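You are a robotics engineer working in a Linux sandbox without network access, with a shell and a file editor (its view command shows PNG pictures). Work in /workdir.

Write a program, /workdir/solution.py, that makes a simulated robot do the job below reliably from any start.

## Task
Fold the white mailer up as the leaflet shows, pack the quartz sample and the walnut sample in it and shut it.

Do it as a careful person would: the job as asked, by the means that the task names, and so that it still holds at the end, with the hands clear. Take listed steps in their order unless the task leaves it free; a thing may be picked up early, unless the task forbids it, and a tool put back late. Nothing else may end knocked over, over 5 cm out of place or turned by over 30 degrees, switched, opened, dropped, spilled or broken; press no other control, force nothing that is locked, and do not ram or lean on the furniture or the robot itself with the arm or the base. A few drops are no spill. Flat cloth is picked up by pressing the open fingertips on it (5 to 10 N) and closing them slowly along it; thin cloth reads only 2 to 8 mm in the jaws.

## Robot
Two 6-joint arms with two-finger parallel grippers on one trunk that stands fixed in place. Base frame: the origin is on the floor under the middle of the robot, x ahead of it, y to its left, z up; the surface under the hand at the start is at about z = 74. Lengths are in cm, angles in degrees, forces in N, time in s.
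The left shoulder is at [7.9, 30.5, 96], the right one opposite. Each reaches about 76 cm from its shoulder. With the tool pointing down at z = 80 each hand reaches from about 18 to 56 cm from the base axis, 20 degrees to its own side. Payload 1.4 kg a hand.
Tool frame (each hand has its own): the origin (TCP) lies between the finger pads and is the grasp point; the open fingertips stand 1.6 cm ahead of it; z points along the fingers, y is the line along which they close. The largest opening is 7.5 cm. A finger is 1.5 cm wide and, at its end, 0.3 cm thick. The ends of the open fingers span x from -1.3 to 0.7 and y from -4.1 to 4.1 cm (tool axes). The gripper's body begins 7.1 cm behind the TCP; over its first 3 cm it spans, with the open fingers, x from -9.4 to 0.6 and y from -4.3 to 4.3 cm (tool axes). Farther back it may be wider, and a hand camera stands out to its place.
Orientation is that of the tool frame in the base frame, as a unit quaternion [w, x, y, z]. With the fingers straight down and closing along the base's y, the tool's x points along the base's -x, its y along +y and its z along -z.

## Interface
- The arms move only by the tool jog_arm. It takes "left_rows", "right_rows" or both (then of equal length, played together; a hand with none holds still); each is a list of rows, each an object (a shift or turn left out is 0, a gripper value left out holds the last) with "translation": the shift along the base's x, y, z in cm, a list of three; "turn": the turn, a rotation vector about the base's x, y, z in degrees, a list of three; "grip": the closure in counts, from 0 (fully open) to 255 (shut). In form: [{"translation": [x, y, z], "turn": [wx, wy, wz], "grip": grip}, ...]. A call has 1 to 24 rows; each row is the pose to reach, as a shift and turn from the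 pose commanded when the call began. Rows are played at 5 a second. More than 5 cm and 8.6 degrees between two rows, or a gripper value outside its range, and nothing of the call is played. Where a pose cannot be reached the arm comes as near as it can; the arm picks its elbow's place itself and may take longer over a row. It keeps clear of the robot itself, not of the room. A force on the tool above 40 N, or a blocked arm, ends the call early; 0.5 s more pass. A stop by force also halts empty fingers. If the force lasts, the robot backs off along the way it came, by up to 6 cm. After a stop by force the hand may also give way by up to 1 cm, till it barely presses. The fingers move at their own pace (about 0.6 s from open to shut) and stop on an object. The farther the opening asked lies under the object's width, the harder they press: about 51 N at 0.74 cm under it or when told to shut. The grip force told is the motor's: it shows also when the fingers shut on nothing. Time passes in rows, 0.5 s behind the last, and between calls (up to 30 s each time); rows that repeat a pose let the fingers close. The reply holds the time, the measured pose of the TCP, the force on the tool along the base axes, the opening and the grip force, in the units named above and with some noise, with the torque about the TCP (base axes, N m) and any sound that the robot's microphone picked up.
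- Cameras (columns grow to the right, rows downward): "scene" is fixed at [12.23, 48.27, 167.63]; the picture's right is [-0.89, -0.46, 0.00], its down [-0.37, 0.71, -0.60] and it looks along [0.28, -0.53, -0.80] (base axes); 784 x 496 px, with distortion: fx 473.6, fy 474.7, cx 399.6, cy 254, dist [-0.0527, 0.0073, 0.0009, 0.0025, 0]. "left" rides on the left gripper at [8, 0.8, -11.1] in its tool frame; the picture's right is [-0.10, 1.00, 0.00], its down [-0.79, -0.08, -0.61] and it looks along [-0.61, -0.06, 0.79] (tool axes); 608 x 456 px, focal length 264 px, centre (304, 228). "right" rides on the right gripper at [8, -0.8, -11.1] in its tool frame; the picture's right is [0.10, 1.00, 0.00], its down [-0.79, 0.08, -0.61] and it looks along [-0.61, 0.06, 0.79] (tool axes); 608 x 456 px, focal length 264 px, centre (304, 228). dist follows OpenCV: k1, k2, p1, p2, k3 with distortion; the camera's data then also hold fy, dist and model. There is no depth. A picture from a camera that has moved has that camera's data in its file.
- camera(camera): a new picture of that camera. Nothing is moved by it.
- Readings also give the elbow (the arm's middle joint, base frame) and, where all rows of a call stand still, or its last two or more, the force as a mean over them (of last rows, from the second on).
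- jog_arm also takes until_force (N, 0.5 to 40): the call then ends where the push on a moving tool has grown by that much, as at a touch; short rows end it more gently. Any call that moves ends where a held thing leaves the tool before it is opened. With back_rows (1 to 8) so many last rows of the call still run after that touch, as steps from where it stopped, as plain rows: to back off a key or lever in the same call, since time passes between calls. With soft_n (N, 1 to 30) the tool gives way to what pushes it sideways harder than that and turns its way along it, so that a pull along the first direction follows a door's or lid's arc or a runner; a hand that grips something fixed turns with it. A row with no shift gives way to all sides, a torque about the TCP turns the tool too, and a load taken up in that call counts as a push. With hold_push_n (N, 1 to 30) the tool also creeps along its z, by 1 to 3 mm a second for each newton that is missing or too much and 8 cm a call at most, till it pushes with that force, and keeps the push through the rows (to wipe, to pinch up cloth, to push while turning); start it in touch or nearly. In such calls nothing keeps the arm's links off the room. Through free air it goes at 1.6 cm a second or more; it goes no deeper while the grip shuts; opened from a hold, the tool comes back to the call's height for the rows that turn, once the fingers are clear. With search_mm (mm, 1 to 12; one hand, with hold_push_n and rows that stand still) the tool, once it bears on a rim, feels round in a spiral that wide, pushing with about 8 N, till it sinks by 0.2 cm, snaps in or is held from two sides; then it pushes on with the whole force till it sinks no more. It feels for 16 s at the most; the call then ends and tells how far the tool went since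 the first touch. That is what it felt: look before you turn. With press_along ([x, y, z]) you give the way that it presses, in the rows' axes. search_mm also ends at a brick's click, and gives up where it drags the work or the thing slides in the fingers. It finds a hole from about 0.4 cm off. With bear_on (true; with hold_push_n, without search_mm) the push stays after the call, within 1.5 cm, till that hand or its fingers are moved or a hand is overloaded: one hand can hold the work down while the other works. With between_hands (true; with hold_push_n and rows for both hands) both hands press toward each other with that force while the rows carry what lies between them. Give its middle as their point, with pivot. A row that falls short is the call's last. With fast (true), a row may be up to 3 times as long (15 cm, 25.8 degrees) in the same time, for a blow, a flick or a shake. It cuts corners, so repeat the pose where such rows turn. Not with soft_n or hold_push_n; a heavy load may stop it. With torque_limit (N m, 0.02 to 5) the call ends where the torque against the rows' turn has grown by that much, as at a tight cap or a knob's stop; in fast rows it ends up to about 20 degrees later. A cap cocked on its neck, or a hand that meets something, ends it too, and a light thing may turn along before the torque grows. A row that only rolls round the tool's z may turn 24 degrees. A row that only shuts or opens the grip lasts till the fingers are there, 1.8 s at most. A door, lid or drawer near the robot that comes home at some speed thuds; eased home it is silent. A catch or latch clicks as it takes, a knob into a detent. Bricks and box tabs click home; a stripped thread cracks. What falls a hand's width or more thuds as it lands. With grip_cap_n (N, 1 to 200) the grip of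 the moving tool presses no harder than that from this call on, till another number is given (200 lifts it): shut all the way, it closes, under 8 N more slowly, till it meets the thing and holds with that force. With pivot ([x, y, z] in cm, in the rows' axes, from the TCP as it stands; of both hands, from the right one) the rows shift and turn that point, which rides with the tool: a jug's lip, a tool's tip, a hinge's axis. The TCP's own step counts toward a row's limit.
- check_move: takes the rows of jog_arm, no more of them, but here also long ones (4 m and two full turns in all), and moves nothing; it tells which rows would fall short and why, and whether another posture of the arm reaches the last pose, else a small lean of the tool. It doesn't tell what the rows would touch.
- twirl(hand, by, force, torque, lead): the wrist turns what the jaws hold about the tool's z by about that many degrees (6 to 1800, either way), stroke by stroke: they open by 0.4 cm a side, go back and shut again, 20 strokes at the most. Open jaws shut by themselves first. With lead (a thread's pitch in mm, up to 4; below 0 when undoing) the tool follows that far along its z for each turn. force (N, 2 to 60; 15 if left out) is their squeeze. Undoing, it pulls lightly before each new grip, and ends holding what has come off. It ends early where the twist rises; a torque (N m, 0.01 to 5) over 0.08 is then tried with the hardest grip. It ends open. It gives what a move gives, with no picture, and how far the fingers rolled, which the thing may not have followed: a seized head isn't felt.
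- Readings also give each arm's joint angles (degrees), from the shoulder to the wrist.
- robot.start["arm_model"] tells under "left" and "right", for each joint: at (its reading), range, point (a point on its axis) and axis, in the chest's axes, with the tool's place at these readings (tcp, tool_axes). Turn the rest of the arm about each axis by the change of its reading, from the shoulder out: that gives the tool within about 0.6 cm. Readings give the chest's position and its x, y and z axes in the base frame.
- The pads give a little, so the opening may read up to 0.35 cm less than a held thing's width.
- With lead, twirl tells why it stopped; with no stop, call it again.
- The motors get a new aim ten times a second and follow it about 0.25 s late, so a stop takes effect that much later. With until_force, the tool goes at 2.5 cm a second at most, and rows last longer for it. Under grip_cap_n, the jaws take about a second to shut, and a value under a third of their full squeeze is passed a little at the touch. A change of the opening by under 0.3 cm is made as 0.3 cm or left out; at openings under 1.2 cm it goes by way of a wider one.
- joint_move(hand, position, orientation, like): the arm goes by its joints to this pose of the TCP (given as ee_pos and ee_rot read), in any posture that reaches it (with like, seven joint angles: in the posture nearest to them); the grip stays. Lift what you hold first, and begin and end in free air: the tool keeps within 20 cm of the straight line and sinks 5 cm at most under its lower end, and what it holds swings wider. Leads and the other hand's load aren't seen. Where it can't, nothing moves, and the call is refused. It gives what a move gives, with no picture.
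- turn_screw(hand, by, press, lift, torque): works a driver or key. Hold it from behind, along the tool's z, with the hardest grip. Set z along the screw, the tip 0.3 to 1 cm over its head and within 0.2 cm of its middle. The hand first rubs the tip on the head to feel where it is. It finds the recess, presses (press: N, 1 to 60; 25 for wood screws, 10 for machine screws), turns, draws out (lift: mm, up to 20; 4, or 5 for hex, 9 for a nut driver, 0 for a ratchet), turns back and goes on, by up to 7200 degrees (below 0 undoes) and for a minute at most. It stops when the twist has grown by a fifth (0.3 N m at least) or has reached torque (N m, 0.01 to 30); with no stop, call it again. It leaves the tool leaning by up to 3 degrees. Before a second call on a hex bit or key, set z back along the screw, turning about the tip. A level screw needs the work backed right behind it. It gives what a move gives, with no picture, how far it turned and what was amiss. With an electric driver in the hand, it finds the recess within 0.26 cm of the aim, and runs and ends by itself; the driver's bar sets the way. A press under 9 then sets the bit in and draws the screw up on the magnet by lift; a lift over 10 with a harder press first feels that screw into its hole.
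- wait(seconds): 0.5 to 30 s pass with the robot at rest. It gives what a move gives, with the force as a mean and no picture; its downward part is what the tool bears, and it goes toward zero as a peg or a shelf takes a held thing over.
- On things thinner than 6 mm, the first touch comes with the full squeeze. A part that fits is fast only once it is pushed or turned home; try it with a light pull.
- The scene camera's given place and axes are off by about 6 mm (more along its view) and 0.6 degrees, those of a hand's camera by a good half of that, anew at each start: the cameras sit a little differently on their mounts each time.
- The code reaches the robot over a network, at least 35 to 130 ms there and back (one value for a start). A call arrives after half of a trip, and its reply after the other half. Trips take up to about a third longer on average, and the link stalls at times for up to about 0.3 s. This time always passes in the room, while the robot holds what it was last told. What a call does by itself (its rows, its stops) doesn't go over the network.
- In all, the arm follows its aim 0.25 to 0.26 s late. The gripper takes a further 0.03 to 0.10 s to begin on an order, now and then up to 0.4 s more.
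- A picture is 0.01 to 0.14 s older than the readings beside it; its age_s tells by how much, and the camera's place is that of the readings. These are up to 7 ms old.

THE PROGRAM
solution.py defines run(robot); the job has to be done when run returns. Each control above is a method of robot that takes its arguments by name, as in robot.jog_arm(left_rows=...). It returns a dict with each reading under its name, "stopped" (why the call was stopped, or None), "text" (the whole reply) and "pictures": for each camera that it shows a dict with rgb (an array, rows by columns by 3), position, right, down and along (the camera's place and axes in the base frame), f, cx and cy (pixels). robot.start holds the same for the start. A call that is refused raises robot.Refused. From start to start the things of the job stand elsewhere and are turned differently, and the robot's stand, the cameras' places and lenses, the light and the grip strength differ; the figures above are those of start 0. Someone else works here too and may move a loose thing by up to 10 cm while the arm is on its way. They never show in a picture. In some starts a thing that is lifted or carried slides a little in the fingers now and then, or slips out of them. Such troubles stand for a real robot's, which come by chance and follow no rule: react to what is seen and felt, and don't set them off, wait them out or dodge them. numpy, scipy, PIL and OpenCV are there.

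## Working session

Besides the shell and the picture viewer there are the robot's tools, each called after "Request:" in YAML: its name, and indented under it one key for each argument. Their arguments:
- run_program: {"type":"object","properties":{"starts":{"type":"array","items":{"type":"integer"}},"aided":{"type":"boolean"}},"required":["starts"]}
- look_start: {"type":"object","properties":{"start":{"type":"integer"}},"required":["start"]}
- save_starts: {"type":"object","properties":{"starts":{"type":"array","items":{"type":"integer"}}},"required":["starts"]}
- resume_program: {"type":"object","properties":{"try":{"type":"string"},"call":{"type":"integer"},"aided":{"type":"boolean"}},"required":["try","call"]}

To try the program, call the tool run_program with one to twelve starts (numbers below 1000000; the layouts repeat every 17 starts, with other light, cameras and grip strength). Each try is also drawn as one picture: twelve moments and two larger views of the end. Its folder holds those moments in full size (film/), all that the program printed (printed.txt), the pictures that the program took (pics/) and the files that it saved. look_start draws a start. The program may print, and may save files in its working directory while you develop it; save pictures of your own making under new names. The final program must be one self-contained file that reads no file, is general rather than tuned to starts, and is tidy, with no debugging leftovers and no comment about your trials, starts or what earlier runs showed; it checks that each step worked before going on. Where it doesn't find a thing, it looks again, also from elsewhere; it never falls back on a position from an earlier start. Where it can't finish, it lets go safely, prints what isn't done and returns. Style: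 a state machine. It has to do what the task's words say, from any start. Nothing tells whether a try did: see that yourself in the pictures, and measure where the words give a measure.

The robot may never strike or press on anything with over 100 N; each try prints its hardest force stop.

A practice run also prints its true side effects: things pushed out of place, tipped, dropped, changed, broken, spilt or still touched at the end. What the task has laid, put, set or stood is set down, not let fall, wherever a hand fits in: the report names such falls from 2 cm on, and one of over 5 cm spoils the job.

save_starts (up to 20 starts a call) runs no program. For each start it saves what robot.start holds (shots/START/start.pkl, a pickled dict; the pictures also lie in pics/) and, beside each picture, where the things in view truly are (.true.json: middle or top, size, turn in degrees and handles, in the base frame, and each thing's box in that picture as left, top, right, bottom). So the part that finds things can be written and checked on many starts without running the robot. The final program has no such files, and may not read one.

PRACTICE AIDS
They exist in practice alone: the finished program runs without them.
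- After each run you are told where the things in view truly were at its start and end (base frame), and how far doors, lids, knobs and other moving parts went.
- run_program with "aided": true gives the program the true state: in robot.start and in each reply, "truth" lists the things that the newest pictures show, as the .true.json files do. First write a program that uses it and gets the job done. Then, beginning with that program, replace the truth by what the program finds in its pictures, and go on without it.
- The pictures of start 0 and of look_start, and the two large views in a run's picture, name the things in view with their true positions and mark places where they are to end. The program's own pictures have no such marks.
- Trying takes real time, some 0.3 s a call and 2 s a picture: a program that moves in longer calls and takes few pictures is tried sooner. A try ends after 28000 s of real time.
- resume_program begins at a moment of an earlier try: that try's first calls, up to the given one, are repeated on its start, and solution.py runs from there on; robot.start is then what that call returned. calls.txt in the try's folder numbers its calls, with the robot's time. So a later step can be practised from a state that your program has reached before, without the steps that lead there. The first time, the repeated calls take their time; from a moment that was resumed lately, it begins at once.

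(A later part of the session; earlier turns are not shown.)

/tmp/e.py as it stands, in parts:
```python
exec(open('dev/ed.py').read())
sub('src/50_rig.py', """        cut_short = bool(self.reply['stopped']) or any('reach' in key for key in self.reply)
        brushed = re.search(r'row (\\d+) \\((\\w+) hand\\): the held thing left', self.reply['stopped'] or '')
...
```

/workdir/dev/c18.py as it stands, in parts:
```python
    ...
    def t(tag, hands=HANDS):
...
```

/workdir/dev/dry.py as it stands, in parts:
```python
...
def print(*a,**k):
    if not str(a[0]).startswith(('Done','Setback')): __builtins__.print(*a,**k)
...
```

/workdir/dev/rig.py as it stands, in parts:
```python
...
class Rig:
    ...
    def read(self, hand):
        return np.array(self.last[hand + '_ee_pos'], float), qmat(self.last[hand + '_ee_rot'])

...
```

```bash
cd /workdir; sed -i "s#sub('src/#sub('#" /tmp/e.py; python /tmp/e.py && grep -n "def observe" -A24 src/60_job.py | tail -8; cat dev/dry.py | head -70; cat dev/final.py
```

```text
169-                fit = best_of([fit.mailer] + [fit.mailer.folded(dict.fromkeys(names, angle)) for angle in angles])
170-            return fit
171-        fit = refined(guesses or [self.mailer.level()])
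172-        for yaws in ((0,), (-40, -20, 20, 40)):
173-            if fit.share() < 0.5 and not self.holding:
174-                around = [self.mailer.level().moved(shifted((x, y, 0, 0, 0, yaw)))
175-                          for x, y in itertools.product(range(-span, span + 1, 4), repeat=2) for yaw in yaws]
176-                fit = max(fit, refined([best_of(around, reaches=(30, 20, 12, 6)).mailer]), key=lambda fit: fit.score)
# kinematic dry run: perfect robot, observations = the program's own expectations
import sys,glob,time,traceback
for _f in sorted(glob.glob('/workdir/src/[1-8]*.py')): exec(compile(open(_f).read(),_f,'exec'))
from scipy.spatial.transform import Rotation as Rot
class Bot:
    Refused=KeyError
    def __init__(s):
        s.T={h:pose((31,35*OWN_SIDE[h],96),np.diag([-1.,1,-1])) for h in HANDS}; s.o=dict.fromkeys(HANDS,7.5); s.n=0; s.rows=0; s.job=None; s.worst={}
        s.start=s.reply(); s.start['pictures']={c:{'rgb':np.full((9,9,3),99,'u1')} for c in CAMERAS}
    def reply(s):
        r={'stopped':None,'heard':'click, click'}
        for h in HANDS:
            q=Rot.from_matrix(s.T[h][:3,:3]).as_quat(); r[h+'_ee_pos']=s.T[h][:3,3].copy(); r[h+'_ee_rot']=q[[3,0,1,2]]; r[h+'_contact_force']=[0,0,s.n*8]
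            r[h+'_opening']=max(s.o[h],4.96 if s.job and s.job.state in('clear_samples','pack_samples') and any(f.name in('pick_up','set_down') for f in traceback.extract_stack()) else .23)
        return r
    def check_move(s,**k): return {'text':''}
    def wait(s,seconds): s.n+=1; return s.reply()
    def jog_arm(s,**k):
        s.n+=1; J=s.job; T0=dict(s.T); fn=[f.name for f in traceback.extract_stack() if f.filename[-8:] not in('dry.py',) and 'src' in f.filename and f.name not in('move','jog','<genexpr>','run')]
        key='/'.join(fn[-2:]); n=len(k.get('left_rows') or k['right_rows']); s.rows+=n; assert n<=24
        for i in range(n):
            for h in HANDS:
                if h+'_rows' in k:
                    r=k[h+'_rows'][i]; new=pose(T0[h][:3,3]+r['translation'],rotation(r['turn'])@T0[h][:3,:3]); d=apart(new,s.T[h]); assert d[0]<=5 and d[1]<=8.6 and 0<=r['grip']<=255,(key,d,r)
                    s.T[h]=new; s.o[h]=7.5*(1-r['grip']/255)
            if i%2 and i<n-1: continue
            q={h:solve_joints(SHOULDER[h],s.T[h]) for h in HANDS}; B={h:J.rig.arm(h).balls(q[h],s.o[h]) for h in HANDS}
            w=s.worst.setdefault(key,{})
            def note(a,v): w[a]=min(w.get(a,99),v)
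            note('arms',(np.linalg.norm(B['left'][:,None]-B['right'],axis=2)-BALL_RADIUS-BALL_RADIUS[:,None]).min())
            for h in HANDS:
                if h+'_rows' not in k: continue
                b=B[h]; m=np.minimum(q[h]-JOINT_LOW,JOINT_HIGH-q[h]); note(h[0]+'j%d'%(m.argmin()+1),m.min()/4)
                note(h[0]+'deck',(np.linalg.norm(np.maximum(np.maximum(ROBOT_DECK[0]-b,b-ROBOT_DECK[1]),0),axis=-1)-BALL_RADIUS).min())
                note(h[0]+'bench',np.where((b[:,0]>J.edge-BALL_RADIUS)&(BALL_SIDE==0),b[:,2]-BENCH-BALL_RADIUS,9).min()+.5)
                note(h[0]+'clutter',(map_value(J.clutter,b)-BALL_RADIUS).min()+2)
                for f in J.samples.values():
                    if 'pick_up' not in fn and 'set_down' not in fn and fn[-1] not in ('clear_samples','pack_samples'): note(h[0]+'sample',(slab_distance(b,f,SAMPLE_OUTLINE,1.8)-BALL_RADIUS).min())
        return s.reply()
def print(*a,**k):
    if not str(a[0]).startswith(('Done','Setback')): __builtins__.print(*a,**k)
class Dry(Job):
    state=''; off=np.zeros(3)
    def trace(s,tag,hands=None):
        if tag.startswith('STATE'): s.state=tag[6:]
        if tag.startswith('SETBACK'): print('  ',s.state,[f'{t.name}:{t.lineno}' for t in traceback.extract_tb(sys.exc_info()[2])][1:]); raise RuntimeError(tag)
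    def look(s): s.rig.robot.n+=3; s.rig.robot.pics=getattr(s.rig.robot,'pics',0)+3; return []
    def observe(s,views,creases=None,guesses=None):
        fn=[f.name for f in traceback.extract_stack()]
        if fn[-2]=='tip_blank': s.mailer=guesses[3]
        if 'crease_wall' in fn and fn[-2]=='survey': s.mailer=s.mailer.folded({n:86 for n in('front','back') if s.mailer.angles[n]==84})
    def samples_in(s,views): return list(s.samples.values()) if s.which is None else [s.samples[s.which]]
    def pick_up(s,hand,plan): s.which=hand; return Job.pick_up(s,hand,plan)
    def slide_box(s,goal):
        was=s.mailer; Job.slide_box(s,goal)
        s.mailer=Mailer.lying(*(goal.centre[:2]+s.off[:2]),goal.yaw+s.off[2],s.mailer.angles) if s.mailer is not was else was
def dry(edge,box,samples,off=(0,0,0),limit=.8,first='clear_samples',leaflet=(57,-15)):
    global find_blank
    bot=Bot(); J=Dry(bot); bot.job=J; J.edge=edge; J.mailer=Mailer.lying(*box); J.off=np.array(off,float); J.rig.look=lambda c:None
    find_blank=lambda v:J.mailer
    J.clutter=distance_map((GRID[...,0]>leaflet[0])&(GRID[...,1]<leaflet[1])&(GRID[...,1]>leaflet[1]-32))
    J.samples={h:pose((x,y,74.9),rotation(Z*a)) for h,(x,y,a) in zip(HANDS,samples)}; t=time.time()
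    try: J.run(first)
    except RuntimeError as e: print('   STOP',e)
    print(f'edge {edge} off {off}: calls {bot.n} pics {bot.pics} rows {bot.rows} cpu {time.time()-t:.0f}', '; '.join(k+' '+','.join(f'{a}={v:.1f}' for a,v in w.items() if v<limit) for k,w in bot.worst.items() if min(w.values())<limit))
    return J
LAY={0:(23.1,(48.6,-21.3,-39),((49.8,19.7,-124),(32.3,-52.7,-122))),1:(18.4,(41.5,-7.7,-74),((37.2,21.2,24),(33.5,-48.5,-23))),2:(18.4,(53.5,13.6,126),((28.4,30.8,176),(45.6,-16.3,115))),
3:(23.4,(43.6,-1.7,-167),((47.6,28.5,165),(44.5,-50.4,-176))),4:(33.4,(48.4,-5.3,31),((44.7,41.6,-149),(47.5,-38.9,-168))),5:(23.4,(39,-6.7,-72),((59.3,19,-28),(54.1,-29.7,-100))),
6:(23.4,(40.3,-5.1,-121),((36.6,18.6,-48),(50,-51.8,62))),7:(23.3,(42.5,-5.8,162),((38.4,25.5,172),(49.9,-42,-8))),8:(28.4,(45.5,-9.2,-124),((55.4,28,-78),(43.3,-39.7,-2))),
9:(28.4,(46,2.8,-70),((51.6,32.4,-130),(49.1,-35.9,84))),10:(18.5,(31.3,-10.9,-129),((33,28.2,170),(26.2,-50.2,-145))),11:(18.5,(38.2,-2.2,-173),((35.7,31.2,-27),(42.3,-41.6,35))),
# builds the final file: no traces, no dev lines
import glob, re, sys
text = ''.join(open(f).read() for f in sorted(glob.glob('/workdir/src/[1-8]*.py')))
lines = [l for l in text.split('\n') if not l.strip().startswith('self.trace(') and not l.rstrip().endswith('# dev')]
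text = '\n'.join(lines)
text = text.replace("    def run(self, state='explore'):\n        setbacks, upset = collections.Counter(), False\n",
                    "    def run(self):\n        state, setbacks, upset = 'explore', collections.Counter(), False\n")
text = re.sub(r'\n+(?=# -{20})', '\n\n\n', text)
text = re.sub(r'(# -{20}.*\n(?:#.*\n)*)\n+(?=def |class )', r'\1\n\n', text)
text = re.sub(r'\n{4,}', '\n\n\n', text).rstrip('\n') + '\n'
assert 'trace' not in text and 'truth' not in text
compile(text, 'solution.py', 'exec')
open(sys.argv[1], 'w').write(text)
print(len(text.split('\n')), 'lines; longest', max(map(len, text.split('\n'))))
```

```bash
cd /workdir; sed -i 's/def observe(s,views,creases=None,guesses=None):/def observe(s,views,creases=None,guesses=None,span=0):/' dev/dry.py; python dev/final.py /tmp/final.py; cat > dev/lint.py <<'E'
import ast,sys,builtins,symtable,re
src=open(sys.argv[1]).read(); top=symtable.symtable(src,'f','exec')
G={s.get_name() for s in top.get_symbols() if s.is_assigned() or s.is_imported() or s.is_namespace()}
def walk(t):
    for s in t.get_symbols():
        if s.is_global() and s.is_referenced() and s.get_name() not in G and not hasattr(builtins,s.get_name()): print('undefined',t.get_name(),s.get_name())
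        if t.get_type()=='function' and s.is_local() and s.is_assigned() and not s.is_referenced() and s.get_name()!='_' and not any(s.get_name() in c.get_identifiers() for c in t.get_children()): print('unused local',t.get_name(),s.get_name())
    for c in t.get_children(): walk(c)
walk(top)
for n in G:
    if len(re.findall(r'\b'+n+r'\b',src))<2: print('unused global',n)
for n in set(re.findall(r'def (\w+)',src)):
    if len(re.findall(r'\b'+n+r'\b',src))<2: print('unused def',n)
for n in set(re.findall(r'self\.(\w+)',src)):
    if len(re.findall(r'\b'+n+r'\b',src))<2: print('lonely attr',n)
print([ (i+1,len(l)) for i,l in enumerate(src.split('\n')) if len(l)>125])
E
python dev/lint.py /tmp/final.py; tail -5 dev/dry.py; cat src/10_geo.py src/20_arm.py src/30_mailer.py
```

```text
2069 lines; longest 132
unused local make_balls finger
unused local edge_samples index
unused local edge_samples parent
unused local edge_samples out
unused local measure frames
unused local find_blank counts
unused local fit_calibration camera
unused local move path
unused local move before
unused local genexpr k
unused local jog start
unused local jog done
unused local genexpr read
unused local observe yaws
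unused local slide_box start
unused local slide_box x
unused local slide_box camera
unused local slide_box grip
unused local way_in box
unused local way_in yaw
unused local has_fallen_in to_middle
unused local stroke_path spot
unused local push_back grip
unused local push_back place
unused local start_front grip
unused local start_front place
unused local fold_ears tag
unused local back_up at
unused local lead_tuck give
unused global LID
[(1156, 126), (1344, 126), (1931, 126), (1958, 132)]
    e,b,s=LAY[n]; print('#',n,end=' '); return dry(e,b,s,off,leaflet=(e+41,-18),**k)
def _drag(s):
    Job.drag_blank(s); g=(s.edge+11.7,np.interp(s.edge,(21,22,32),(18,14,11))); o=s.off*(1.1/1.2,2.5/1.2,1)
    s.mailer=Mailer.lying(g[0]+o[0],g[1]+o[1],181+o[2],s.mailer.angles)
Dry.drag_blank=_drag
import collections
import itertools
import math
import re

import cv2
import numpy as np

# ------------------------------------------------------------------ geometry
# Poses are 4 x 4 matrices; lengths are in cm, angles in degrees.

BENCH = 74.0
X, Y, Z = np.eye(3)


def unit(v):
    v = np.asarray(v, float)
    return v / np.linalg.norm(v)


def cos_sin(angle):
    return math.cos(math.radians(angle)), math.sin(math.radians(angle))


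def heading(angle):
    return np.array([*cos_sin(angle), 0.0])


def wrap(angle):
    return (angle + 180) % 360 - 180


def rotation(vector):
    return cv2.Rodrigues(np.radians(np.asarray(vector, float)))[0]


def rotation_vector(matrix):
    return np.degrees(cv2.Rodrigues(np.ascontiguousarray(matrix[:3, :3]))[0].ravel())


def pose(place=(0, 0, 0), axes=None):
    result = np.eye(4)
    result[:3, 3] = place
    if axes is not None:
        result[:3, :3] = axes
    return result


def shifted(six):
    """The pose of a shift (first three numbers) and a rotation vector (last three)."""
    return pose(six[:3], rotation(six[3:]))


def turned(axis, point, angle):
    axes = rotation(np.asarray(axis, float) * angle)
    return pose(point - axes @ point, axes)


def inverse(frame):
    return pose(-frame[:3, :3].T @ frame[:3, 3], frame[:3, :3].T)


def carry(frame, points):
    return np.asarray(points, float) @ frame[:3, :3].T + frame[:3, 3]


def axes_from(z, x):
    z = unit(z)
    x = unit(np.asarray(x, float) - z * np.dot(x, z))
    return np.column_stack([x, np.cross(z, x), z])


def apart(a, b):
    """Distance and angle between two poses."""
    return np.linalg.norm(a[:3, 3] - b[:3, 3]), np.linalg.norm(rotation_vector(b[:3, :3] @ a[:3, :3].T))


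def between(a, b, share):
    turn = rotation_vector(b[:3, :3] @ a[:3, :3].T)
    return pose(a[:3, 3] + share * (b[:3, 3] - a[:3, 3]), rotation(share * turn) @ a[:3, :3])


def twist(axis, point):
    """The motion of one degree about an axis, as velocity at the origin and spin."""
    return np.radians(np.concatenate([np.cross(point, axis), axis]))


def free_twists(frame):
    """The motions of one cm along, and one degree about, each axis of a frame."""
    axes = frame[:3, :3].T
    return [np.concatenate([a, np.zeros(3)]) for a in axes] + [twist(a, frame[:3, 3]) for a in axes]


def yaw_of(frame):
    return math.degrees(math.atan2(frame[1, 0], frame[0, 0]))


# ------------------------------------------------------------------ the arms

HANDS = ('left', 'right')
OWN_SIDE = {'left': 1, 'right': -1}
SHOULDER = {hand: pose((6, 30 * side, 96)) for hand, side in OWN_SIDE.items()}
ROBOT_DECK = (np.array([-20, -45, 81.0]), np.array([15.7, 45, 86.0]))
LINKS = np.array([(0, 0, 0), (2.0, 0, 0), (0, 0, 26.4), (0, 0, 25.23), (0, 0, 7.4), (0, 0, 0)])
JOINT_AXES = (Z, Y, Y, Y, -X, Z)
WRIST = np.array([-4.45, 0.0, -16.6])
JOINT_LOW = np.array([-148, -88, 10, -74.2, -88, -118])
JOINT_HIGH = np.array([148, 118, 161, 101.8, 88, 118])
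BENT_ELBOW = 36
TIP = np.array([0, 0, 1.6])
HOME_JOINTS = np.array([0, 27.7, 88.4, 64, 0, 0])


def other(hand):
    return HANDS[1 - HANDS.index(hand)]


def link_frames(shoulder, joints):
    """The frame of each link, and last that of the tool."""
    frames = [shoulder]
    for link, axis, angle in zip(LINKS, JOINT_AXES, joints):
        frames.append(frames[-1] @ pose(link, rotation(axis * angle)))
    return frames[1:] + [frames[-1] @ pose(-WRIST)]


def solve_joints(shoulder, tool):
    """The joint angles for a pose of the tool; the elbow is straight where that is too far."""
    tool = inverse(shoulder) @ tool
    wrist = carry(tool, WRIST)
    yaw = math.atan2(wrist[1], wrist[0])
    axes = rotation(-Z * math.degrees(yaw)) @ tool[:3, :3]
    side = math.asin(max(-1.0, min(1.0, axes[1, 2])))
    pitch = math.atan2(axes[0, 2], axes[2, 2]) % (2 * math.pi)
    across = np.array([math.cos(pitch), 0, -math.sin(pitch)])
    roll = math.atan2(-across @ axes[:, 1], across @ axes[:, 0])
    upper, fore, last = LINKS[2:5, 2]
    out = math.hypot(wrist[0], wrist[1]) - LINKS[1, 0] - last * math.sin(pitch)
    up = wrist[2] - last * math.cos(pitch)
    bend = math.acos(max(-1.0, min(1.0, (out ** 2 + up ** 2 - upper ** 2 - fore ** 2) / (2 * upper * fore))))
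    lift = math.atan2(out, up) - math.atan2(fore * math.sin(bend), upper + fore * math.cos(bend))
    return np.degrees([yaw, lift, bend, pitch - lift - bend, side, roll])


def joint_margin(joints):
    return float(min((joints - JOINT_LOW).min(), (JOINT_HIGH - joints).min()))


def sag(joints):
    """How far the arm's weight bends each joint beyond what its motor reads."""
    upper, fore, pitch = np.radians(np.cumsum(joints[1:4]))
    wrist = 1.8 * math.sin(pitch)
    elbow = wrist + 5.2 * math.sin(fore)
    sideways = math.cos(pitch) * math.sin(math.radians(joints[4]))
    return np.array([0, 0.038 * (elbow + 8.2 * math.sin(upper)), 0.03 * elbow, 0.3 * wrist, 0.37 * sideways, 0])


def make_balls():
    """Balls that together make up an arm: link (6 is the tool), finger's side or 0, middle and radius."""
    finger = [(0, 0.15, 1.15, 0.5), (-0.1, 0.25, 0.3, 0.65), (-1.2, 0.25, 0.1, 0.55), (-0.1, 0.4, -1.0, 0.8),
              (-1.4, 0.4, -1.0, 0.7), (-2.6, 0.4, -1.2, 0.6), (-0.3, 0.6, -2.6, 1.0), (-2.1, 0.6, -2.6, 0.9),
              (-3.9, 0.6, -2.7, 0.9), (-0.6, 1.0, -4.5, 1.3), (-3.2, 1.0, -4.5, 1.3), (-5.8, 1.0, -4.6, 1.2),
              (-0.3, 1.5, -6.0, 1.4), (-3.0, 1.3, -6.3, 1.4), (-5.5, 1.3, -6.3, 1.4), (-8.0, 1.3, -6.3, 1.4)]
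    balls = [(6, side, x, side * y, z, r) for side in (1, -1) for x, y, z, r in finger]
    balls += [(6, 0, x, y, -8.4, 1.6) for x in (-8, -5.6, -3.2, -0.8) for y in (-3, -1, 1, 3)]
    balls += [(6, 0, -0.5, y, -6.9, 1.3) for y in (-3, -1, 1, 3)]
    balls += [(6, 0, -4.45, 0, z, 3.2) for z in (-12, -15, -18)]
    balls += [(6, 0, x, 0, -12.5, 1.0) for x in (0, 2, 4, 6)] + [(6, 0, 8.7, 0, -12.3, 2.2)]
    balls += [(3, 0, x, 0, z, 3.5) for x, z in ((-3, 7.4), (-6, 7.4), (0, 3.5), (-4.5, 2.5), (0, 0))]
    balls += [(2, 0, -5.5 + k * 0.8, 0, 4 * k, 4.0) for k in range(6)] + [(1, 0, 0, 0, z, 4.5) for z in range(2, 30, 5)]
    balls = np.array(balls)
    return balls[:, 0].astype(int), balls[:, 1], balls[:, 2:5], balls[:, 5]


BALL_LINK, BALL_SIDE, BALL_MIDDLE, BALL_RADIUS = make_balls()


class Arm:
    """Where an arm truly is when it reads certain joint angles.

    Its errors are the offsets of the six readings, then the shift and the turn of its shoulder. In the
    middle of its reach the readings place the tool nearly right, whatever their offsets."""

    def __init__(self, hand, errors):
        self.offsets = errors[:6]
        self.shoulder = SHOULDER[hand] @ shifted(errors[6:] + (0, 0, 0, 0.13 * OWN_SIDE[hand], -0.77, 0))
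        miss = self.tool(HOME_JOINTS) - link_frames(SHOULDER[hand], HOME_JOINTS)[6]
        self.shoulder[:3, 3] += 0.09 * Z - 0.86 * (miss[:3, 3] - errors[6:9])

    def frames(self, joints):
        return link_frames(self.shoulder, joints + self.offsets + sag(joints))

    def tool(self, joints):
        return self.frames(joints)[6]

    def joints(self, tool):
        true = solve_joints(self.shoulder, tool)
        return true - self.offsets - sag(true - self.offsets)

    def balls(self, joints, opening):
        """The middles of the arm's balls."""
        frames = np.array(self.frames(joints))[BALL_LINK]
        local = BALL_MIDDLE + np.outer(BALL_SIDE, Y) * opening / 2
        return np.einsum('nij,nj->ni', frames[:, :3, :3], local) + frames[:, :3, 3]


# ------------------------------------------------------------------ the mailer
# Its frame: x to the right, y from the front wall to the lid, z up from the middle of the floor's thickness.

CARD = 0.3
FLOOR_X, FLOOR_Y = 9.85, 5.66
EAR_X, WING_X = 9.49, 8.75
WALL = 6.3
LID = 10.95
SIDES = {1: '+', -1: '-'}


def mirrored(points, sx, sy=1):
    return [(sx * x, sy * y) for x, y in points]


def both_halves(points):
    return points + mirrored(points, -1)[::-1]


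def half_planes(outline):
    """The outward normal of each side of a convex outline, and how far along it that side lies."""
    out = np.cross(np.roll(outline, -1, 0) - outline, Z)
    out *= (np.sign(((outline - outline.mean(0)) * out).sum(1)) / np.linalg.norm(out, axis=1))[:, None]
    return out, (outline * out).sum(1)


class Panel:
    """A panel of the flat blank: the crease that joins it to its parent, its outline and its cut edges."""

    def __init__(self, parent, crease, outward, outline, cuts=()):
        self.parent = parent
        self.crease = np.array([*crease, 0.0])
        self.outward = np.array([*outward, 0.0])
        self.axis = np.cross(self.outward, Z)
        self.outline = np.array([(x, y, 0.0) for x, y in outline])
        self.middle = self.outline.mean(0)
        self.normals, self.bounds = half_planes(self.outline)
        self.cuts = [np.array([(x, y, 0.0) for x, y in line]) for line in cuts]


def make_panels():
    ear = [(EAR_X, 5.98), (14.4, 5.98), (14.8, 6.4), (14.8, 10.2), (12.25, 11.62), (EAR_X, 11.8)]
    wing = [(WING_X, 12.15), (9.5, 12.2), (10.5, 12.65), (11.5, 13.3), (12.5, 14.4), (14.17, 16.9), (14.17, 20.45),
            (WING_X, 22.35)]
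    tuck = both_halves([(8.3, 22.9), (8.3, 26.32), (7.98, 27.52), (7.1, 28.4), (5.9, 28.72)])
    panels = {
        'floor': Panel(None, (0, 0), (0, 1), both_halves([(FLOOR_X, -FLOOR_Y), (FLOOR_X, FLOOR_Y)]),
                       [mirrored([(9.0, 1.8), (9.0, 4.15)], sx, sy) for sx in SIDES for sy in SIDES]),
        'front': Panel('floor', (0, -FLOOR_Y), (0, -1), both_halves([(9.6, -FLOOR_Y), (9.6, -12.0)]),
                       [mirrored([(1.3, -12.0), (9.4, -12.0)], s) for s in SIDES]),
        'back': Panel('floor', (0, FLOOR_Y), (0, 1), both_halves([(9.6, FLOOR_Y), (9.6, 11.95)])),
        'lid': Panel('back', (0, 11.95), (0, 1), both_halves([(WING_X, 11.95), (WING_X, 22.9)])),
        'tuck': Panel('lid', (0, 22.9), (0, 1), tuck, [tuck]),
    }
    for s, tag in SIDES.items():
        def strip(parent, x0, y0, x1, y1, more=()):
            edges = [[(x0, y0), (x1, y1)], *more]
            return Panel(parent, (s * x0, 0), (s, 0), mirrored([(x0, -y0), (x1, -y1), (x1, y1), (x0, y0)], s),
                         [mirrored(edge, s, sy) for edge in edges for sy in SIDES])

        def flap(parent, x, outline):
            return Panel(parent, (s * x, 0), (s, 0), outline, [outline])
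        panels['front ear' + tag] = flap('front', EAR_X, mirrored(ear, s, -1))
        panels['back ear' + tag] = flap('back', EAR_X, mirrored(ear, s))
        panels['wing' + tag] = flap('lid', WING_X, mirrored(wing, s))
        panels['outer' + tag] = strip('floor', FLOOR_X, 5.84, 16.15, 5.84)
        panels['rim' + tag] = strip('outer' + tag, 16.15, 5.44, 16.82, 5.44)
        panels['inner' + tag] = strip('rim' + tag, 16.82, 5.44, 23.0, 5.12,
                                      ([(23.0, 0), (23.0, 1.6)], [(23.3, 2.3), (23.3, 3.7)]))
    return panels


PANELS = make_panels()
NAMES = list(PANELS)
HINGES = NAMES[1:]


def lineage(name):
    return [] if name is None else [name] + lineage(PANELS[name].parent)


CARRIES = np.array([[hinge in lineage(name) for hinge in HINGES] for name in NAMES], float)


def edge_samples(spacing=0.7):
    """Points on the cut edges and creases: panel, place, way along, way out of the panel, parent across a crease."""
    samples = []
    for index, panel in enumerate(PANELS.values()):
        lines = [(a, b, -1) for cut in panel.cuts for a, b in zip(cut, cut[1:])]
        if panel.parent:
            ends = [p for p in panel.outline if abs((p - panel.crease) @ panel.outward) < 0.01]
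            lines.append((*ends, NAMES.index(panel.parent)))
        for a, b, parent in lines:
            count = max(1, round(np.linalg.norm(b - a) / spacing) - 1)
            along = unit(b - a)
            out = np.cross(along, Z) * np.sign(np.cross(along, Z) @ (a - panel.middle))
            samples += [(index, a + (b - a) * (k + 1) / (count + 1), along, out, parent) for k in range(count)]
    return [np.array(column) for column in zip(*samples)]


EDGE_PANEL, EDGE_POINT, EDGE_ALONG, EDGE_OUT, EDGE_PARENT = edge_samples()


class Mailer:
    """Where the mailer lies and how far each crease is folded."""

    def __init__(self, frame, angles=None):
        self.frame = frame
        self.angles = {**dict.fromkeys(HINGES, 0.0), **(angles or {})}

    @classmethod
    def lying(cls, x, y, yaw, angles=None):
        return cls(pose((x, y, BENCH + CARD / 2), rotation(Z * yaw)), angles)

    @property
    def centre(self):
        return self.frame[:3, 3]

    @property
    def yaw(self):
        return yaw_of(self.frame)

    def folded(self, angles):
        return Mailer(self.frame, {**self.angles, **angles})

    def level(self):
        return Mailer.lying(*self.centre[:2], self.yaw, self.angles)

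    def moved(self, motion):
        """The mailer after a motion that is given in its own frame."""
        return Mailer(self.frame @ motion, self.angles)

    def frames(self):
        """For each panel the pose that carries it from the flat blank to where it is."""
        frames = {'floor': self.frame}
        for name in HINGES:
            panel = PANELS[name]
            frames[name] = frames[panel.parent] @ turned(panel.axis, panel.crease, self.angles[name])
        return frames

    def outlines(self):
        return {name: carry(frame, PANELS[name].outline) for name, frame in self.frames().items()}
```

```bash
cd /workdir; sed -n '1,/^class Fit/p' src/40_see.py; cat src/42_find.py
```

```text
# ------------------------------------------------------------------ seeing the mailer

CAMERAS = ('left', 'right', 'scene')
FINGERTIP = np.array([0.65, 3.85, 0.9])
HAND_SPREAD = np.array([0.4, 0.4, 0.4, 3, 1, 3, 0.15, 0.15, 0.12, 0.15, 0.25, 0, 0.04, 0.04, 0.06, 0.35, 0.35, 0.35])
SCENE_SPREAD = np.array([0.0] * 12 + [0.6, 0.6, 1.0, 0.6, 0.6, 0.6])
VIEW_SLACK = np.array([0.06, 0.06, 0.06, 0.15, 0.15, 0.15])
ON_BENCH = np.array([1, 1, 0, 0, 0, 3.0])
HELD = np.array([1, 1, 0.3, 2, 1, 3.0])


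class Calibration:
    """For each camera the twelve errors of its arm and the six of its mount."""

    def __init__(self, errors=None):
        self.errors = np.zeros((3, 18)) if errors is None else errors
        self.arms = {hand: Arm(hand, errors[:12]) for hand, errors in zip(HANDS, self.errors)}


def wood_blueness(rgb):
    """The ratio of blue to red that the bench has in a picture."""
    red, _, blue = cv2.blur(rgb, (3, 3))[::3, ::3].reshape(-1, 3).T + 1.0
    return np.percentile((blue / red)[red >= min(50, red.max())], 20)


class View:
    """A picture, with its camera and how the arms stood; in white, the bench is dark whether lit or shaded."""

    def __init__(self, camera, picture, joints, openings, wood):
        self.camera, self.joints, self.openings = camera, joints, openings
        self.rgb = picture['rgb']
        red, _, self.blue = cv2.split(cv2.GaussianBlur(self.rgb.astype(np.float32), (0, 0), 0.7))
        self.white = self.blue - wood * red
        self.focal = np.array([picture['f'], picture.get('fy', picture['f'])], float)
        self.middle = np.array([picture['cx'], picture['cy']], float) - 0.5
        self.distortion = picture.get('dist')
        self.frame = pose(picture['position'], axes_from(picture['along'], picture['right']))
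        self.mount = self.frame
        if camera in HANDS:
            self.mount = inverse(link_frames(SHOULDER[camera], joints[camera])[6]) @ self.frame
        self.clear = None

    def frame_by(self, calibration):
        """The camera's pose; a hand's camera errs about the fingertips, which it sees."""
        error = shifted(calibration.errors[CAMERAS.index(self.camera), 12:])
        if self.camera not in HANDS:
            return self.mount @ error
        pivot = pose(FINGERTIP * (1, 0, 1))
        return calibration.arms[self.camera].tool(self.joints[self.camera]) @ pivot @ error @ inverse(pivot) @ self.mount

    def place(self, calibration):
        """Set the camera's pose, and mark the pixels that the arms leave clear."""
        self.frame = self.frame_by(calibration)
        covered = np.zeros(self.blue.shape, np.uint8)
        shell = np.array([unit(p) for p in itertools.product((-1, 0, 1), repeat=3) if any(p)]) * 1.15
        for hand, arm in calibration.arms.items():
            middles = arm.balls(self.joints[hand], self.openings[hand])
            pixels, depth = self.project(middles[:, None] + BALL_RADIUS[:, None, None] * shell)
            for outline in pixels[(depth > 1.5).all(1)]:
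                cv2.fillConvexPoly(covered, cv2.convexHull(outline.round().astype(np.int32)), 1)
        covered = cv2.morphologyEx(covered, cv2.MORPH_CLOSE, np.ones((15, 15), np.uint8))
        self.clear = 1 - cv2.dilate(covered, np.ones((7, 7), np.uint8)).astype(np.float32)
        return self

    def without(self, outlines):
        """Mark as not clear what lies behind these outlines."""
        for outline in outlines:
            pixels, depth = self.project(outline)
            if (depth > 1).sum() > 2:
                hull = cv2.convexHull(pixels[depth > 1].round().astype(np.int32))
                cv2.polylines(cv2.fillConvexPoly(self.clear, hull, 0), [hull], True, 0, 5)
        return self

    def project(self, points):
        local = (points - self.frame[:3, 3]) @ self.frame[:3, :3]
        depth = local[..., 2]
        flat = np.clip(local[..., :2] / np.maximum(depth, 1e-3)[..., None], -8, 8)
        if self.distortion is not None:
            k1, k2, p1, p2, k3 = self.distortion
            x, y = np.moveaxis(np.clip(flat, -1.5, 1.5), -1, 0)
            r2 = x * x + y * y
            k = 1 + r2 * (k1 + r2 * (k2 + r2 * k3))
            flat = np.stack([x * k + 2 * p1 * x * y + p2 * (r2 + 2 * x * x),
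                             y * k + p1 * (r2 + 2 * y * y) + 2 * p2 * x * y], -1)
        return flat * self.focal + self.middle, depth

    @staticmethod
    def sample(image, pixels):
        pixels = pixels.astype(np.float32)
        return cv2.remap(image, pixels[..., 0], pixels[..., 1], cv2.INTER_LINEAR)


def mount_shift(views):
    """How far a hand's camera sits off its given place, by where its pictures show the open fingertips."""
    view, image = views[0], np.max([view.blue for view in views], 0)
    rays, tips = [], []
    for side in SIDES:
        tip = FINGERTIP * (1, side, 1)
        local = carry(inverse(view.mount), tip)
        corner = (local[:2] / local[2] * view.focal + view.middle).round().astype(int) - (25, 26)
        window = image[corner[1]:corner[1] + 62, corner[0]:corner[0] + 50]
        dark, light = np.percentile(window, 5), np.median(window[:8])
        finger = np.clip((light - window) / (light - dark + 1e-6) * 2 - 0.5, 0, 1)
        rows, columns = np.indices(window.shape)
        last_row = np.interp(60, np.cumsum(finger.sum(1)), rows[:, 0] + 0.5)
        end = finger * np.clip(last_row - rows + 0.5, 0, 1)
        pixel = corner + np.array([(end * columns).sum(), (end * rows).sum()]) / (end.sum() + 1e-6)
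        ray = view.mount[:3, :3] @ unit([*(pixel - view.middle) / view.focal, 1])
        rays.append(np.eye(3) - np.outer(ray, ray))
        tips.append(rays[-1] @ (tip - view.mount[:3, 3]))
    shift = np.linalg.solve(sum(rays), sum(tips))
    return shift if np.linalg.norm(shift) < 1.5 else np.zeros(3)


def meetings(eye, points, frames, margin):
    """How far beyond each point the line of sight meets each panel; infinite where it passes by."""
    beyond = []
    for name in NAMES:
        back, panel = inverse(frames[name]), PANELS[name]
        start, ends = carry(back, eye), carry(back, points)
        share = start[2] / (start[2] - ends[:, 2] + 1e-9)
        inside = ((start + share[:, None] * (ends - start)) @ panel.normals.T - panel.bounds).max(1) < margin
        beyond.append(np.where(inside & (share > 0), share - 1, np.inf))
    return np.array(beyond).T * np.linalg.norm(points - eye, axis=1)[:, None]


def behind_deck(eye, points):
    """Which points the robot's own deck hides from an eye."""
    near, far = np.sort([(corner - eye) / (points - eye + 1e-9) for corner in (ROBOT_DECK[0] - 0.5, ROBOT_DECK[1] + 0.5)], 0)
    return near.max(1).clip(0, None) < far.min(1).clip(None, 1)


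def dot(a, b):
    return (a * b).sum(-1)


class Edges:
    """Where a view should show a step from white card to the bench or to the card's dark cut face."""

    def __init__(self, view, mailer):
        self.view = view
        frames = mailer.frames()
        stack = np.array([frames[name] for name in NAMES])
        index, side = np.tile(np.arange(len(EDGE_PANEL)), 2), np.repeat([1, -1], len(EDGE_PANEL))
        panel, parent = EDGE_PANEL[index], EDGE_PARENT[index]
        points, along, out = (np.einsum('nij,nj->ni', stack[panel, :3, :3], way[index])
                              for way in (EDGE_POINT, EDGE_ALONG, EDGE_OUT))
        points, face, eye = points + stack[panel, :3, 3], stack[panel, :3, 2], view.frame[:3, 3]
        sight = (points - eye) / np.linalg.norm(points - eye, axis=1)[:, None]
        across = np.cross(sight, along) * side[:, None]
        across /= np.linalg.norm(across, axis=1)[:, None] + 1e-9
        cut_shows = (parent < 0) & (dot(out, sight) < -0.3)
        corner = face * (np.sign(dot(face, across)) * np.where(cut_shows, -1, 1))[:, None]
        points = points + CARD / 2 * np.where(parent[:, None] < 0, corner, across)
        pixels, depth = view.project(points)
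        on_bench = points + sight * ((BENCH - points[:, 2]) / np.minimum(sight[:, 2], -1e-3))[:, None]
        open_view = (on_bench[:, 0] < 85) & (np.abs(on_bench[:, 1]) < 62)
        white, beside = (np.isfinite(meetings(eye, points + gap * across, frames, 0)).any(1) for gap in (-0.35, 0.2))
        own = (panel[:, None] == np.arange(len(NAMES))) | (parent[:, None] == np.arange(len(NAMES)))
        shown = white & (cut_shows | (open_view & ~beside & (dot(across, out) > 0)))
        shown &= (depth > 3) & (view.sample(view.clear, pixels[None])[0] > 0.99) & ~behind_deck(eye, points)
        shown &= ~((meetings(eye, points, frames, 0.2) < -0.4) & ~own).any(1)
        self.panel, self.points, self.pixels = panel[shown], points[shown], pixels[shown]
        tangent = view.project(self.points + 0.01 * along[shown])[0] - self.pixels
        step = (view.project(self.points + 0.01 * across[shown])[0] - self.pixels) / 0.01
        normal = tangent[:, ::-1] * (1, -1) / (np.linalg.norm(tangent, axis=1)[:, None] + 1e-9)
        scale = (normal * step).sum(1)
        self.normal = normal * np.sign(scale)[:, None]
        gradient = across[shown] * np.abs(scale)[:, None]
        self.response = np.hstack([gradient, np.cross(self.points, gradient)])

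    def search(self, reach):
        """For each edge point how many pixels off the picture has it, and how sure that is, from 0 to 1."""
        if not len(self.points):
            return np.zeros(0), np.zeros(0)
        steps = np.arange(-reach - 1.5, reach + 1.6, 0.5)
        pixels = self.pixels[:, None] + self.normal[:, None] * steps[:, None]
        profile = self.view.sample(self.view.white, pixels)
        clear = self.view.sample(self.view.clear, pixels) > 0.99
        inner, outer = profile[:, :-4], profile[:, 4:]
        drop = (inner - outer) * (clear[:, :-4] & clear[:, 4:])
        contrast = drop / (np.maximum(inner, 0) + 20)
        offsets = steps[2:-2]
        peak = (drop[:, 1:-1] >= drop[:, :-2]) & (drop[:, 1:-1] >= drop[:, 2:])
        sure = np.clip((contrast[:, 1:-1] - 0.08) / 0.15, 0, 1) * peak
        best = (sure * (1 - 0.5 * (offsets[1:-1] / reach) ** 2)).argmax(1)
        rows = np.arange(len(best))
        a, b, c = (drop[rows, best + k] for k in range(3))
        fine = np.clip(0.5 * (a - c) / (a - 2 * b + c - 1e-6), -1, 1)
        return offsets[best + 1] + 0.5 * fine, sure[rows, best]


class Fit:
# ------------------------------------------------------------------ searching the bench

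SAMPLE = np.array([10.0, 5.0, 1.8])
SAMPLE_OUTLINE = np.array([(5, 2.5, 0), (-5, 2.5, 0), (-5, -2.5, 0), (5, -2.5, 0)], float)
CELL = 0.5
GRID = np.stack([*np.meshgrid(np.arange(5, 90, CELL), np.arange(-72, 72, CELL), indexing='ij')], -1)


def from_above(view, image, height=BENCH):
    """An image of a view as a map of the bench, and where that map is valid."""
    points = np.dstack([GRID, np.full(GRID.shape[:2], height)])
    pixels, depth = view.project(points)
    steep = view.frame[2, 3] - height > 0.3 * np.linalg.norm(points - view.frame[:3, 3], axis=2)
    return view.sample(image, pixels), (view.sample(view.clear, pixels) > 0.99) & (depth > 3) & steep


def map_value(image, points):
    cells = np.clip(((points[..., :2] - GRID[0, 0]) / CELL).round().astype(int), 0, np.array(image.shape[:2]) - 1)
    return image[cells[..., 0], cells[..., 1]]


def distance_map(marked):
    return CELL * cv2.distanceTransform((~marked).astype(np.uint8), cv2.DIST_L2, 3).clip(0, 1000)


def footprint(outlines):
    """The cells of the map that lie under any of these convex outlines."""
    covered = np.zeros(GRID.shape[:2], np.uint8)
    for outline in outlines:
        cv2.fillConvexPoly(covered, ((outline[:, :2] - GRID[0, 0]) / CELL).round().astype(np.int32)[:, ::-1].copy(), 1)
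    return covered > 0


def tints(view, height=BENCH):
    """A map of a view's brightness, redness and yellowness as they differ from the bench's, and where it is valid."""
    rgb, valid = from_above(view, view.rgb, height)
    red, green, blue = np.moveaxis(np.log(rgb.astype(np.float32) + 5), -1, 0)
    tint = np.dstack([green, red - green, green - blue])
    near = tint[valid & (GRID[..., 0] > 32) & (GRID[..., 0] < 70) & (np.abs(GRID[..., 1]) < 56)]
    if len(near) < 500:
        return tint, valid & False
    warmth = near[:, 1] + near[:, 2]
    return tint - np.median(near[warmth > np.percentile(warmth, 85) - 0.12], 0), valid


def find_blank(views):
    """The flat blank whose outline lies best on the steps from white to dark."""
    slopes, counts = np.zeros((2, *GRID.shape[:2]), np.float32), np.zeros(GRID.shape[:2], np.float32)
    for view in views:
        blue, valid = from_above(view, view.blue)
        slope = np.array(np.gradient(cv2.GaussianBlur(np.log(blue + 10), (0, 0), 1.0)))
        valid = cv2.erode(valid.astype(np.uint8), np.ones((5, 5), np.uint8))
        slopes += valid * slope / np.maximum(np.hypot(*slope), 0.04)
        counts += valid
    slopes = [cv2.GaussianBlur(slope / np.maximum(counts, 1), (0, 0), 1.0) for slope in slopes]
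    cut, half, best = EDGE_PARENT < 0, int(31 / CELL), (-np.inf,)
    for yaw in range(0, 360, 3):
        axes = rotation(Z * yaw)[:2]
        cells = tuple((EDGE_POINT[cut] @ axes.T / CELL + half).round().astype(int).T)
        score = 0
        for slope, outward in zip(slopes, axes @ EDGE_OUT[cut].T):
            kernel = np.zeros((2 * half + 1, 2 * half + 1), np.float32)
            np.add.at(kernel, cells, -outward)
            score = score + cv2.filter2D(slope, -1, kernel, borderType=cv2.BORDER_CONSTANT)
        best = max(best, (score.max(), *GRID[np.unravel_index(score.argmax(), score.shape)], yaw))
    return Mailer.lying(*best[1:])


def fit_calibration(views):
    """The flat blank and the errors of joints and cameras; each arm's are sought from several offsets of its wrist."""
    errors = np.zeros((3, 18))
    own = [[view for view in views if view.camera == camera] for camera in CAMERAS]
    errors[:2, 12:15] = [mount_shift(some) for some in own[:2]]
    blank = find_blank([view.place(Calibration(errors)) for view in views])
    for index in range(len(HANDS)):
        fits = []
        for offsets in itertools.product((0, -5, 5), repeat=2):
            errors[index, [3, 5]] = offsets
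            fits.append(Fit(own[index] + own[2], blank, Calibration(errors), ON_BENCH, {}, (25, 15, 8, 4), calibrate=True))
            if fits[-1].share() > 0.85:
                break
        best = max(fits, key=lambda fit: fit.score)
        blank, errors[index, [3, 5]] = best.mailer, best.calibration.errors[index, [3, 5]]
    start = Calibration(errors)
    return Fit([view.place(start) for view in views], blank, start, ON_BENCH, {}, (20, 12, 8, 5, 3, 2), calibrate=True)


def find_edge(views, covered):
    """The x of the bench's front edge: the last step in colour that the views agree on; None if they show none."""
    steps = []
    for view in views:
        tint, valid = tints(view)
        valid = ((valid & ~covered)[2:] & (valid & ~covered)[:-2]).reshape(len(tint) - 2, -1, 16).all(2)
        step = np.abs(np.median((tint[2:] - tint[:-2]).reshape(*valid.shape, 16, 3), 2)) @ (1, 2, 2)
        steps.append(np.where(valid, step, -1)[:, 3:-3])
    profile = np.array([np.percentile(row[row >= 0], 30) if (row >= 0).sum() > 4 else 0 for row in np.hstack(steps)])
    xs = GRID[1:-1, 0, 0]
    rows = np.flatnonzero((xs > ROBOT_DECK[1][0] + 1) & (xs < 42))
    leads = [min(profile[k], 0.3) + profile[k] / 100 - profile[k + 3:rows[-1] + 8].max() for k in rows]
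    top = rows[np.argmax(leads)] + np.arange(-1, 2)
    return float(np.average(xs[top], weights=profile[top] ** 2)) if max(leads) > 0.03 else None


def find_clutter(views, covered):
    """The cells under anything large that stands on the far part of the bench: most views show no wood there."""
    votes = np.zeros(GRID.shape[:2])
    for view in views:
        tint, valid = tints(view)
        votes += valid * np.where(cv2.blur(tint[..., 1], (3, 3)) < -0.05, 1, -1.5)
    pale = ((votes > 0) & ~covered & (GRID[..., 0] > 45)).astype(np.uint8)
    pale = cv2.morphologyEx(pale, cv2.MORPH_CLOSE, np.ones((5, 5), np.uint8))
    return cv2.morphologyEx(pale, cv2.MORPH_OPEN, np.ones((17, 17), np.uint8)) > 0


def find_samples(views, covered):
    """Blocks of a sample's size whose colour is not the bench's, the plainest first."""
    height = BENCH + SAMPLE[2] / 2
    odd, counts = np.zeros((2, *GRID.shape[:2]), np.float32)
    for view in views:
        tint, valid = tints(view, height)
        weight = (valid & ~covered) / (np.linalg.norm(GRID - view.frame[:2, 3], axis=2) + 15) ** 2
        odd += weight * np.clip(np.abs(tint[..., 1]) / 0.06 + np.abs(tint[..., 0]) - 0.4, 0, 1)
        counts += weight
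    odd = np.where(counts > 0, odd / (counts + 1e-9), 0.3).astype(np.float32)
    offsets, yaws, scores = GRID[:37, :37] - GRID[18, 18], np.arange(0, 180, 4), []
    for yaw in yaws:
        beyond = (np.abs(offsets @ rotation(Z * yaw)[:2, :2]) - SAMPLE[:2] / 2).max(-1)
        inside, ring = np.clip(0.5 - beyond, 0, 1), np.clip(np.minimum(beyond, 2.5 - beyond), 0, 1)
        scores.append(cv2.filter2D(odd, -1, (inside / inside.sum() - ring / ring.sum()).astype(np.float32)))
    scores, found = np.array(scores), []
    while scores.max() > 0.48:
        turn, *cell = np.unravel_index(scores.argmax(), scores.shape)
        found.append(pose((*GRID[tuple(cell)], height), rotation(Z * yaws[turn])))
        scores[:, np.linalg.norm(GRID - GRID[tuple(cell)], axis=2) < 6] = 0
    return found
```

```bash
cd /workdir; sed -n '1156p;1344p;1931p;1958p' /tmp/final.py; head -20 /tmp/final.py; ls src; nproc; free -g; df -h /workdir | tail -1; du -sh runs
```

```text
            if sight[2] < -0.55 and joint_margin(joints) > 8 and joints[2] > BENT_ELBOW and room.clearance([joints])[0] > 3.5:
            way = [grasp, raised(grasp, 1)] + [box @ pose(stop, rotation(Z * yaw)) @ inverse(frame) @ grasp for stop in stops]
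        self.lead_tuck(jaws, [start, start, (88, 0, 0), (87, 40, 0), (83, 50, 28), (68, 70, 32), (55, 90, 32), (44, 108, 32)])
        self.move({hand: [*(between(self.rig.target[hand], away, share) for share in (0.2, 0.4, 0.6, 0.8, 1)), withdrawn(away, 2)]},
import collections
import itertools
import math
import re

import cv2
import numpy as np


# ------------------------------------------------------------------ geometry
# Poses are 4 x 4 matrices; lengths are in cm, angles in degrees.

BENCH = 74.0
X, Y, Z = np.eye(3)


def unit(v):
    v = np.asarray(v, float)
    return v / np.linalg.norm(v)

10_geo.py
20_arm.py
30_mailer.py
40_see.py
42_find.py
45_room.py
50_rig.py
60_job.py
61_slide.py
62_samples.py
65_drag.py
70_walls.py
75_sides.py
80_lid.py
85_run.py
2
               total        used        free      shared  buff/cache   available
Mem:               3           0           2           0           0           3
Swap:              0           0           0
/dev/vda        252G  4.6G   77G   6% /
3.1G	runs
```

```bash
cd /workdir; cp /tmp/final.py solution.py; mkdir -p keep; cp solution.py keep/final_v1.py; (nohup sh -c 'for i in $(seq 1 400); do echo $(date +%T) $(free -m | sed -n 2p) $(pgrep -c python); sleep 30; done' > /tmp/mem.txt 2>&1 &)
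```

```text
(no output)
```

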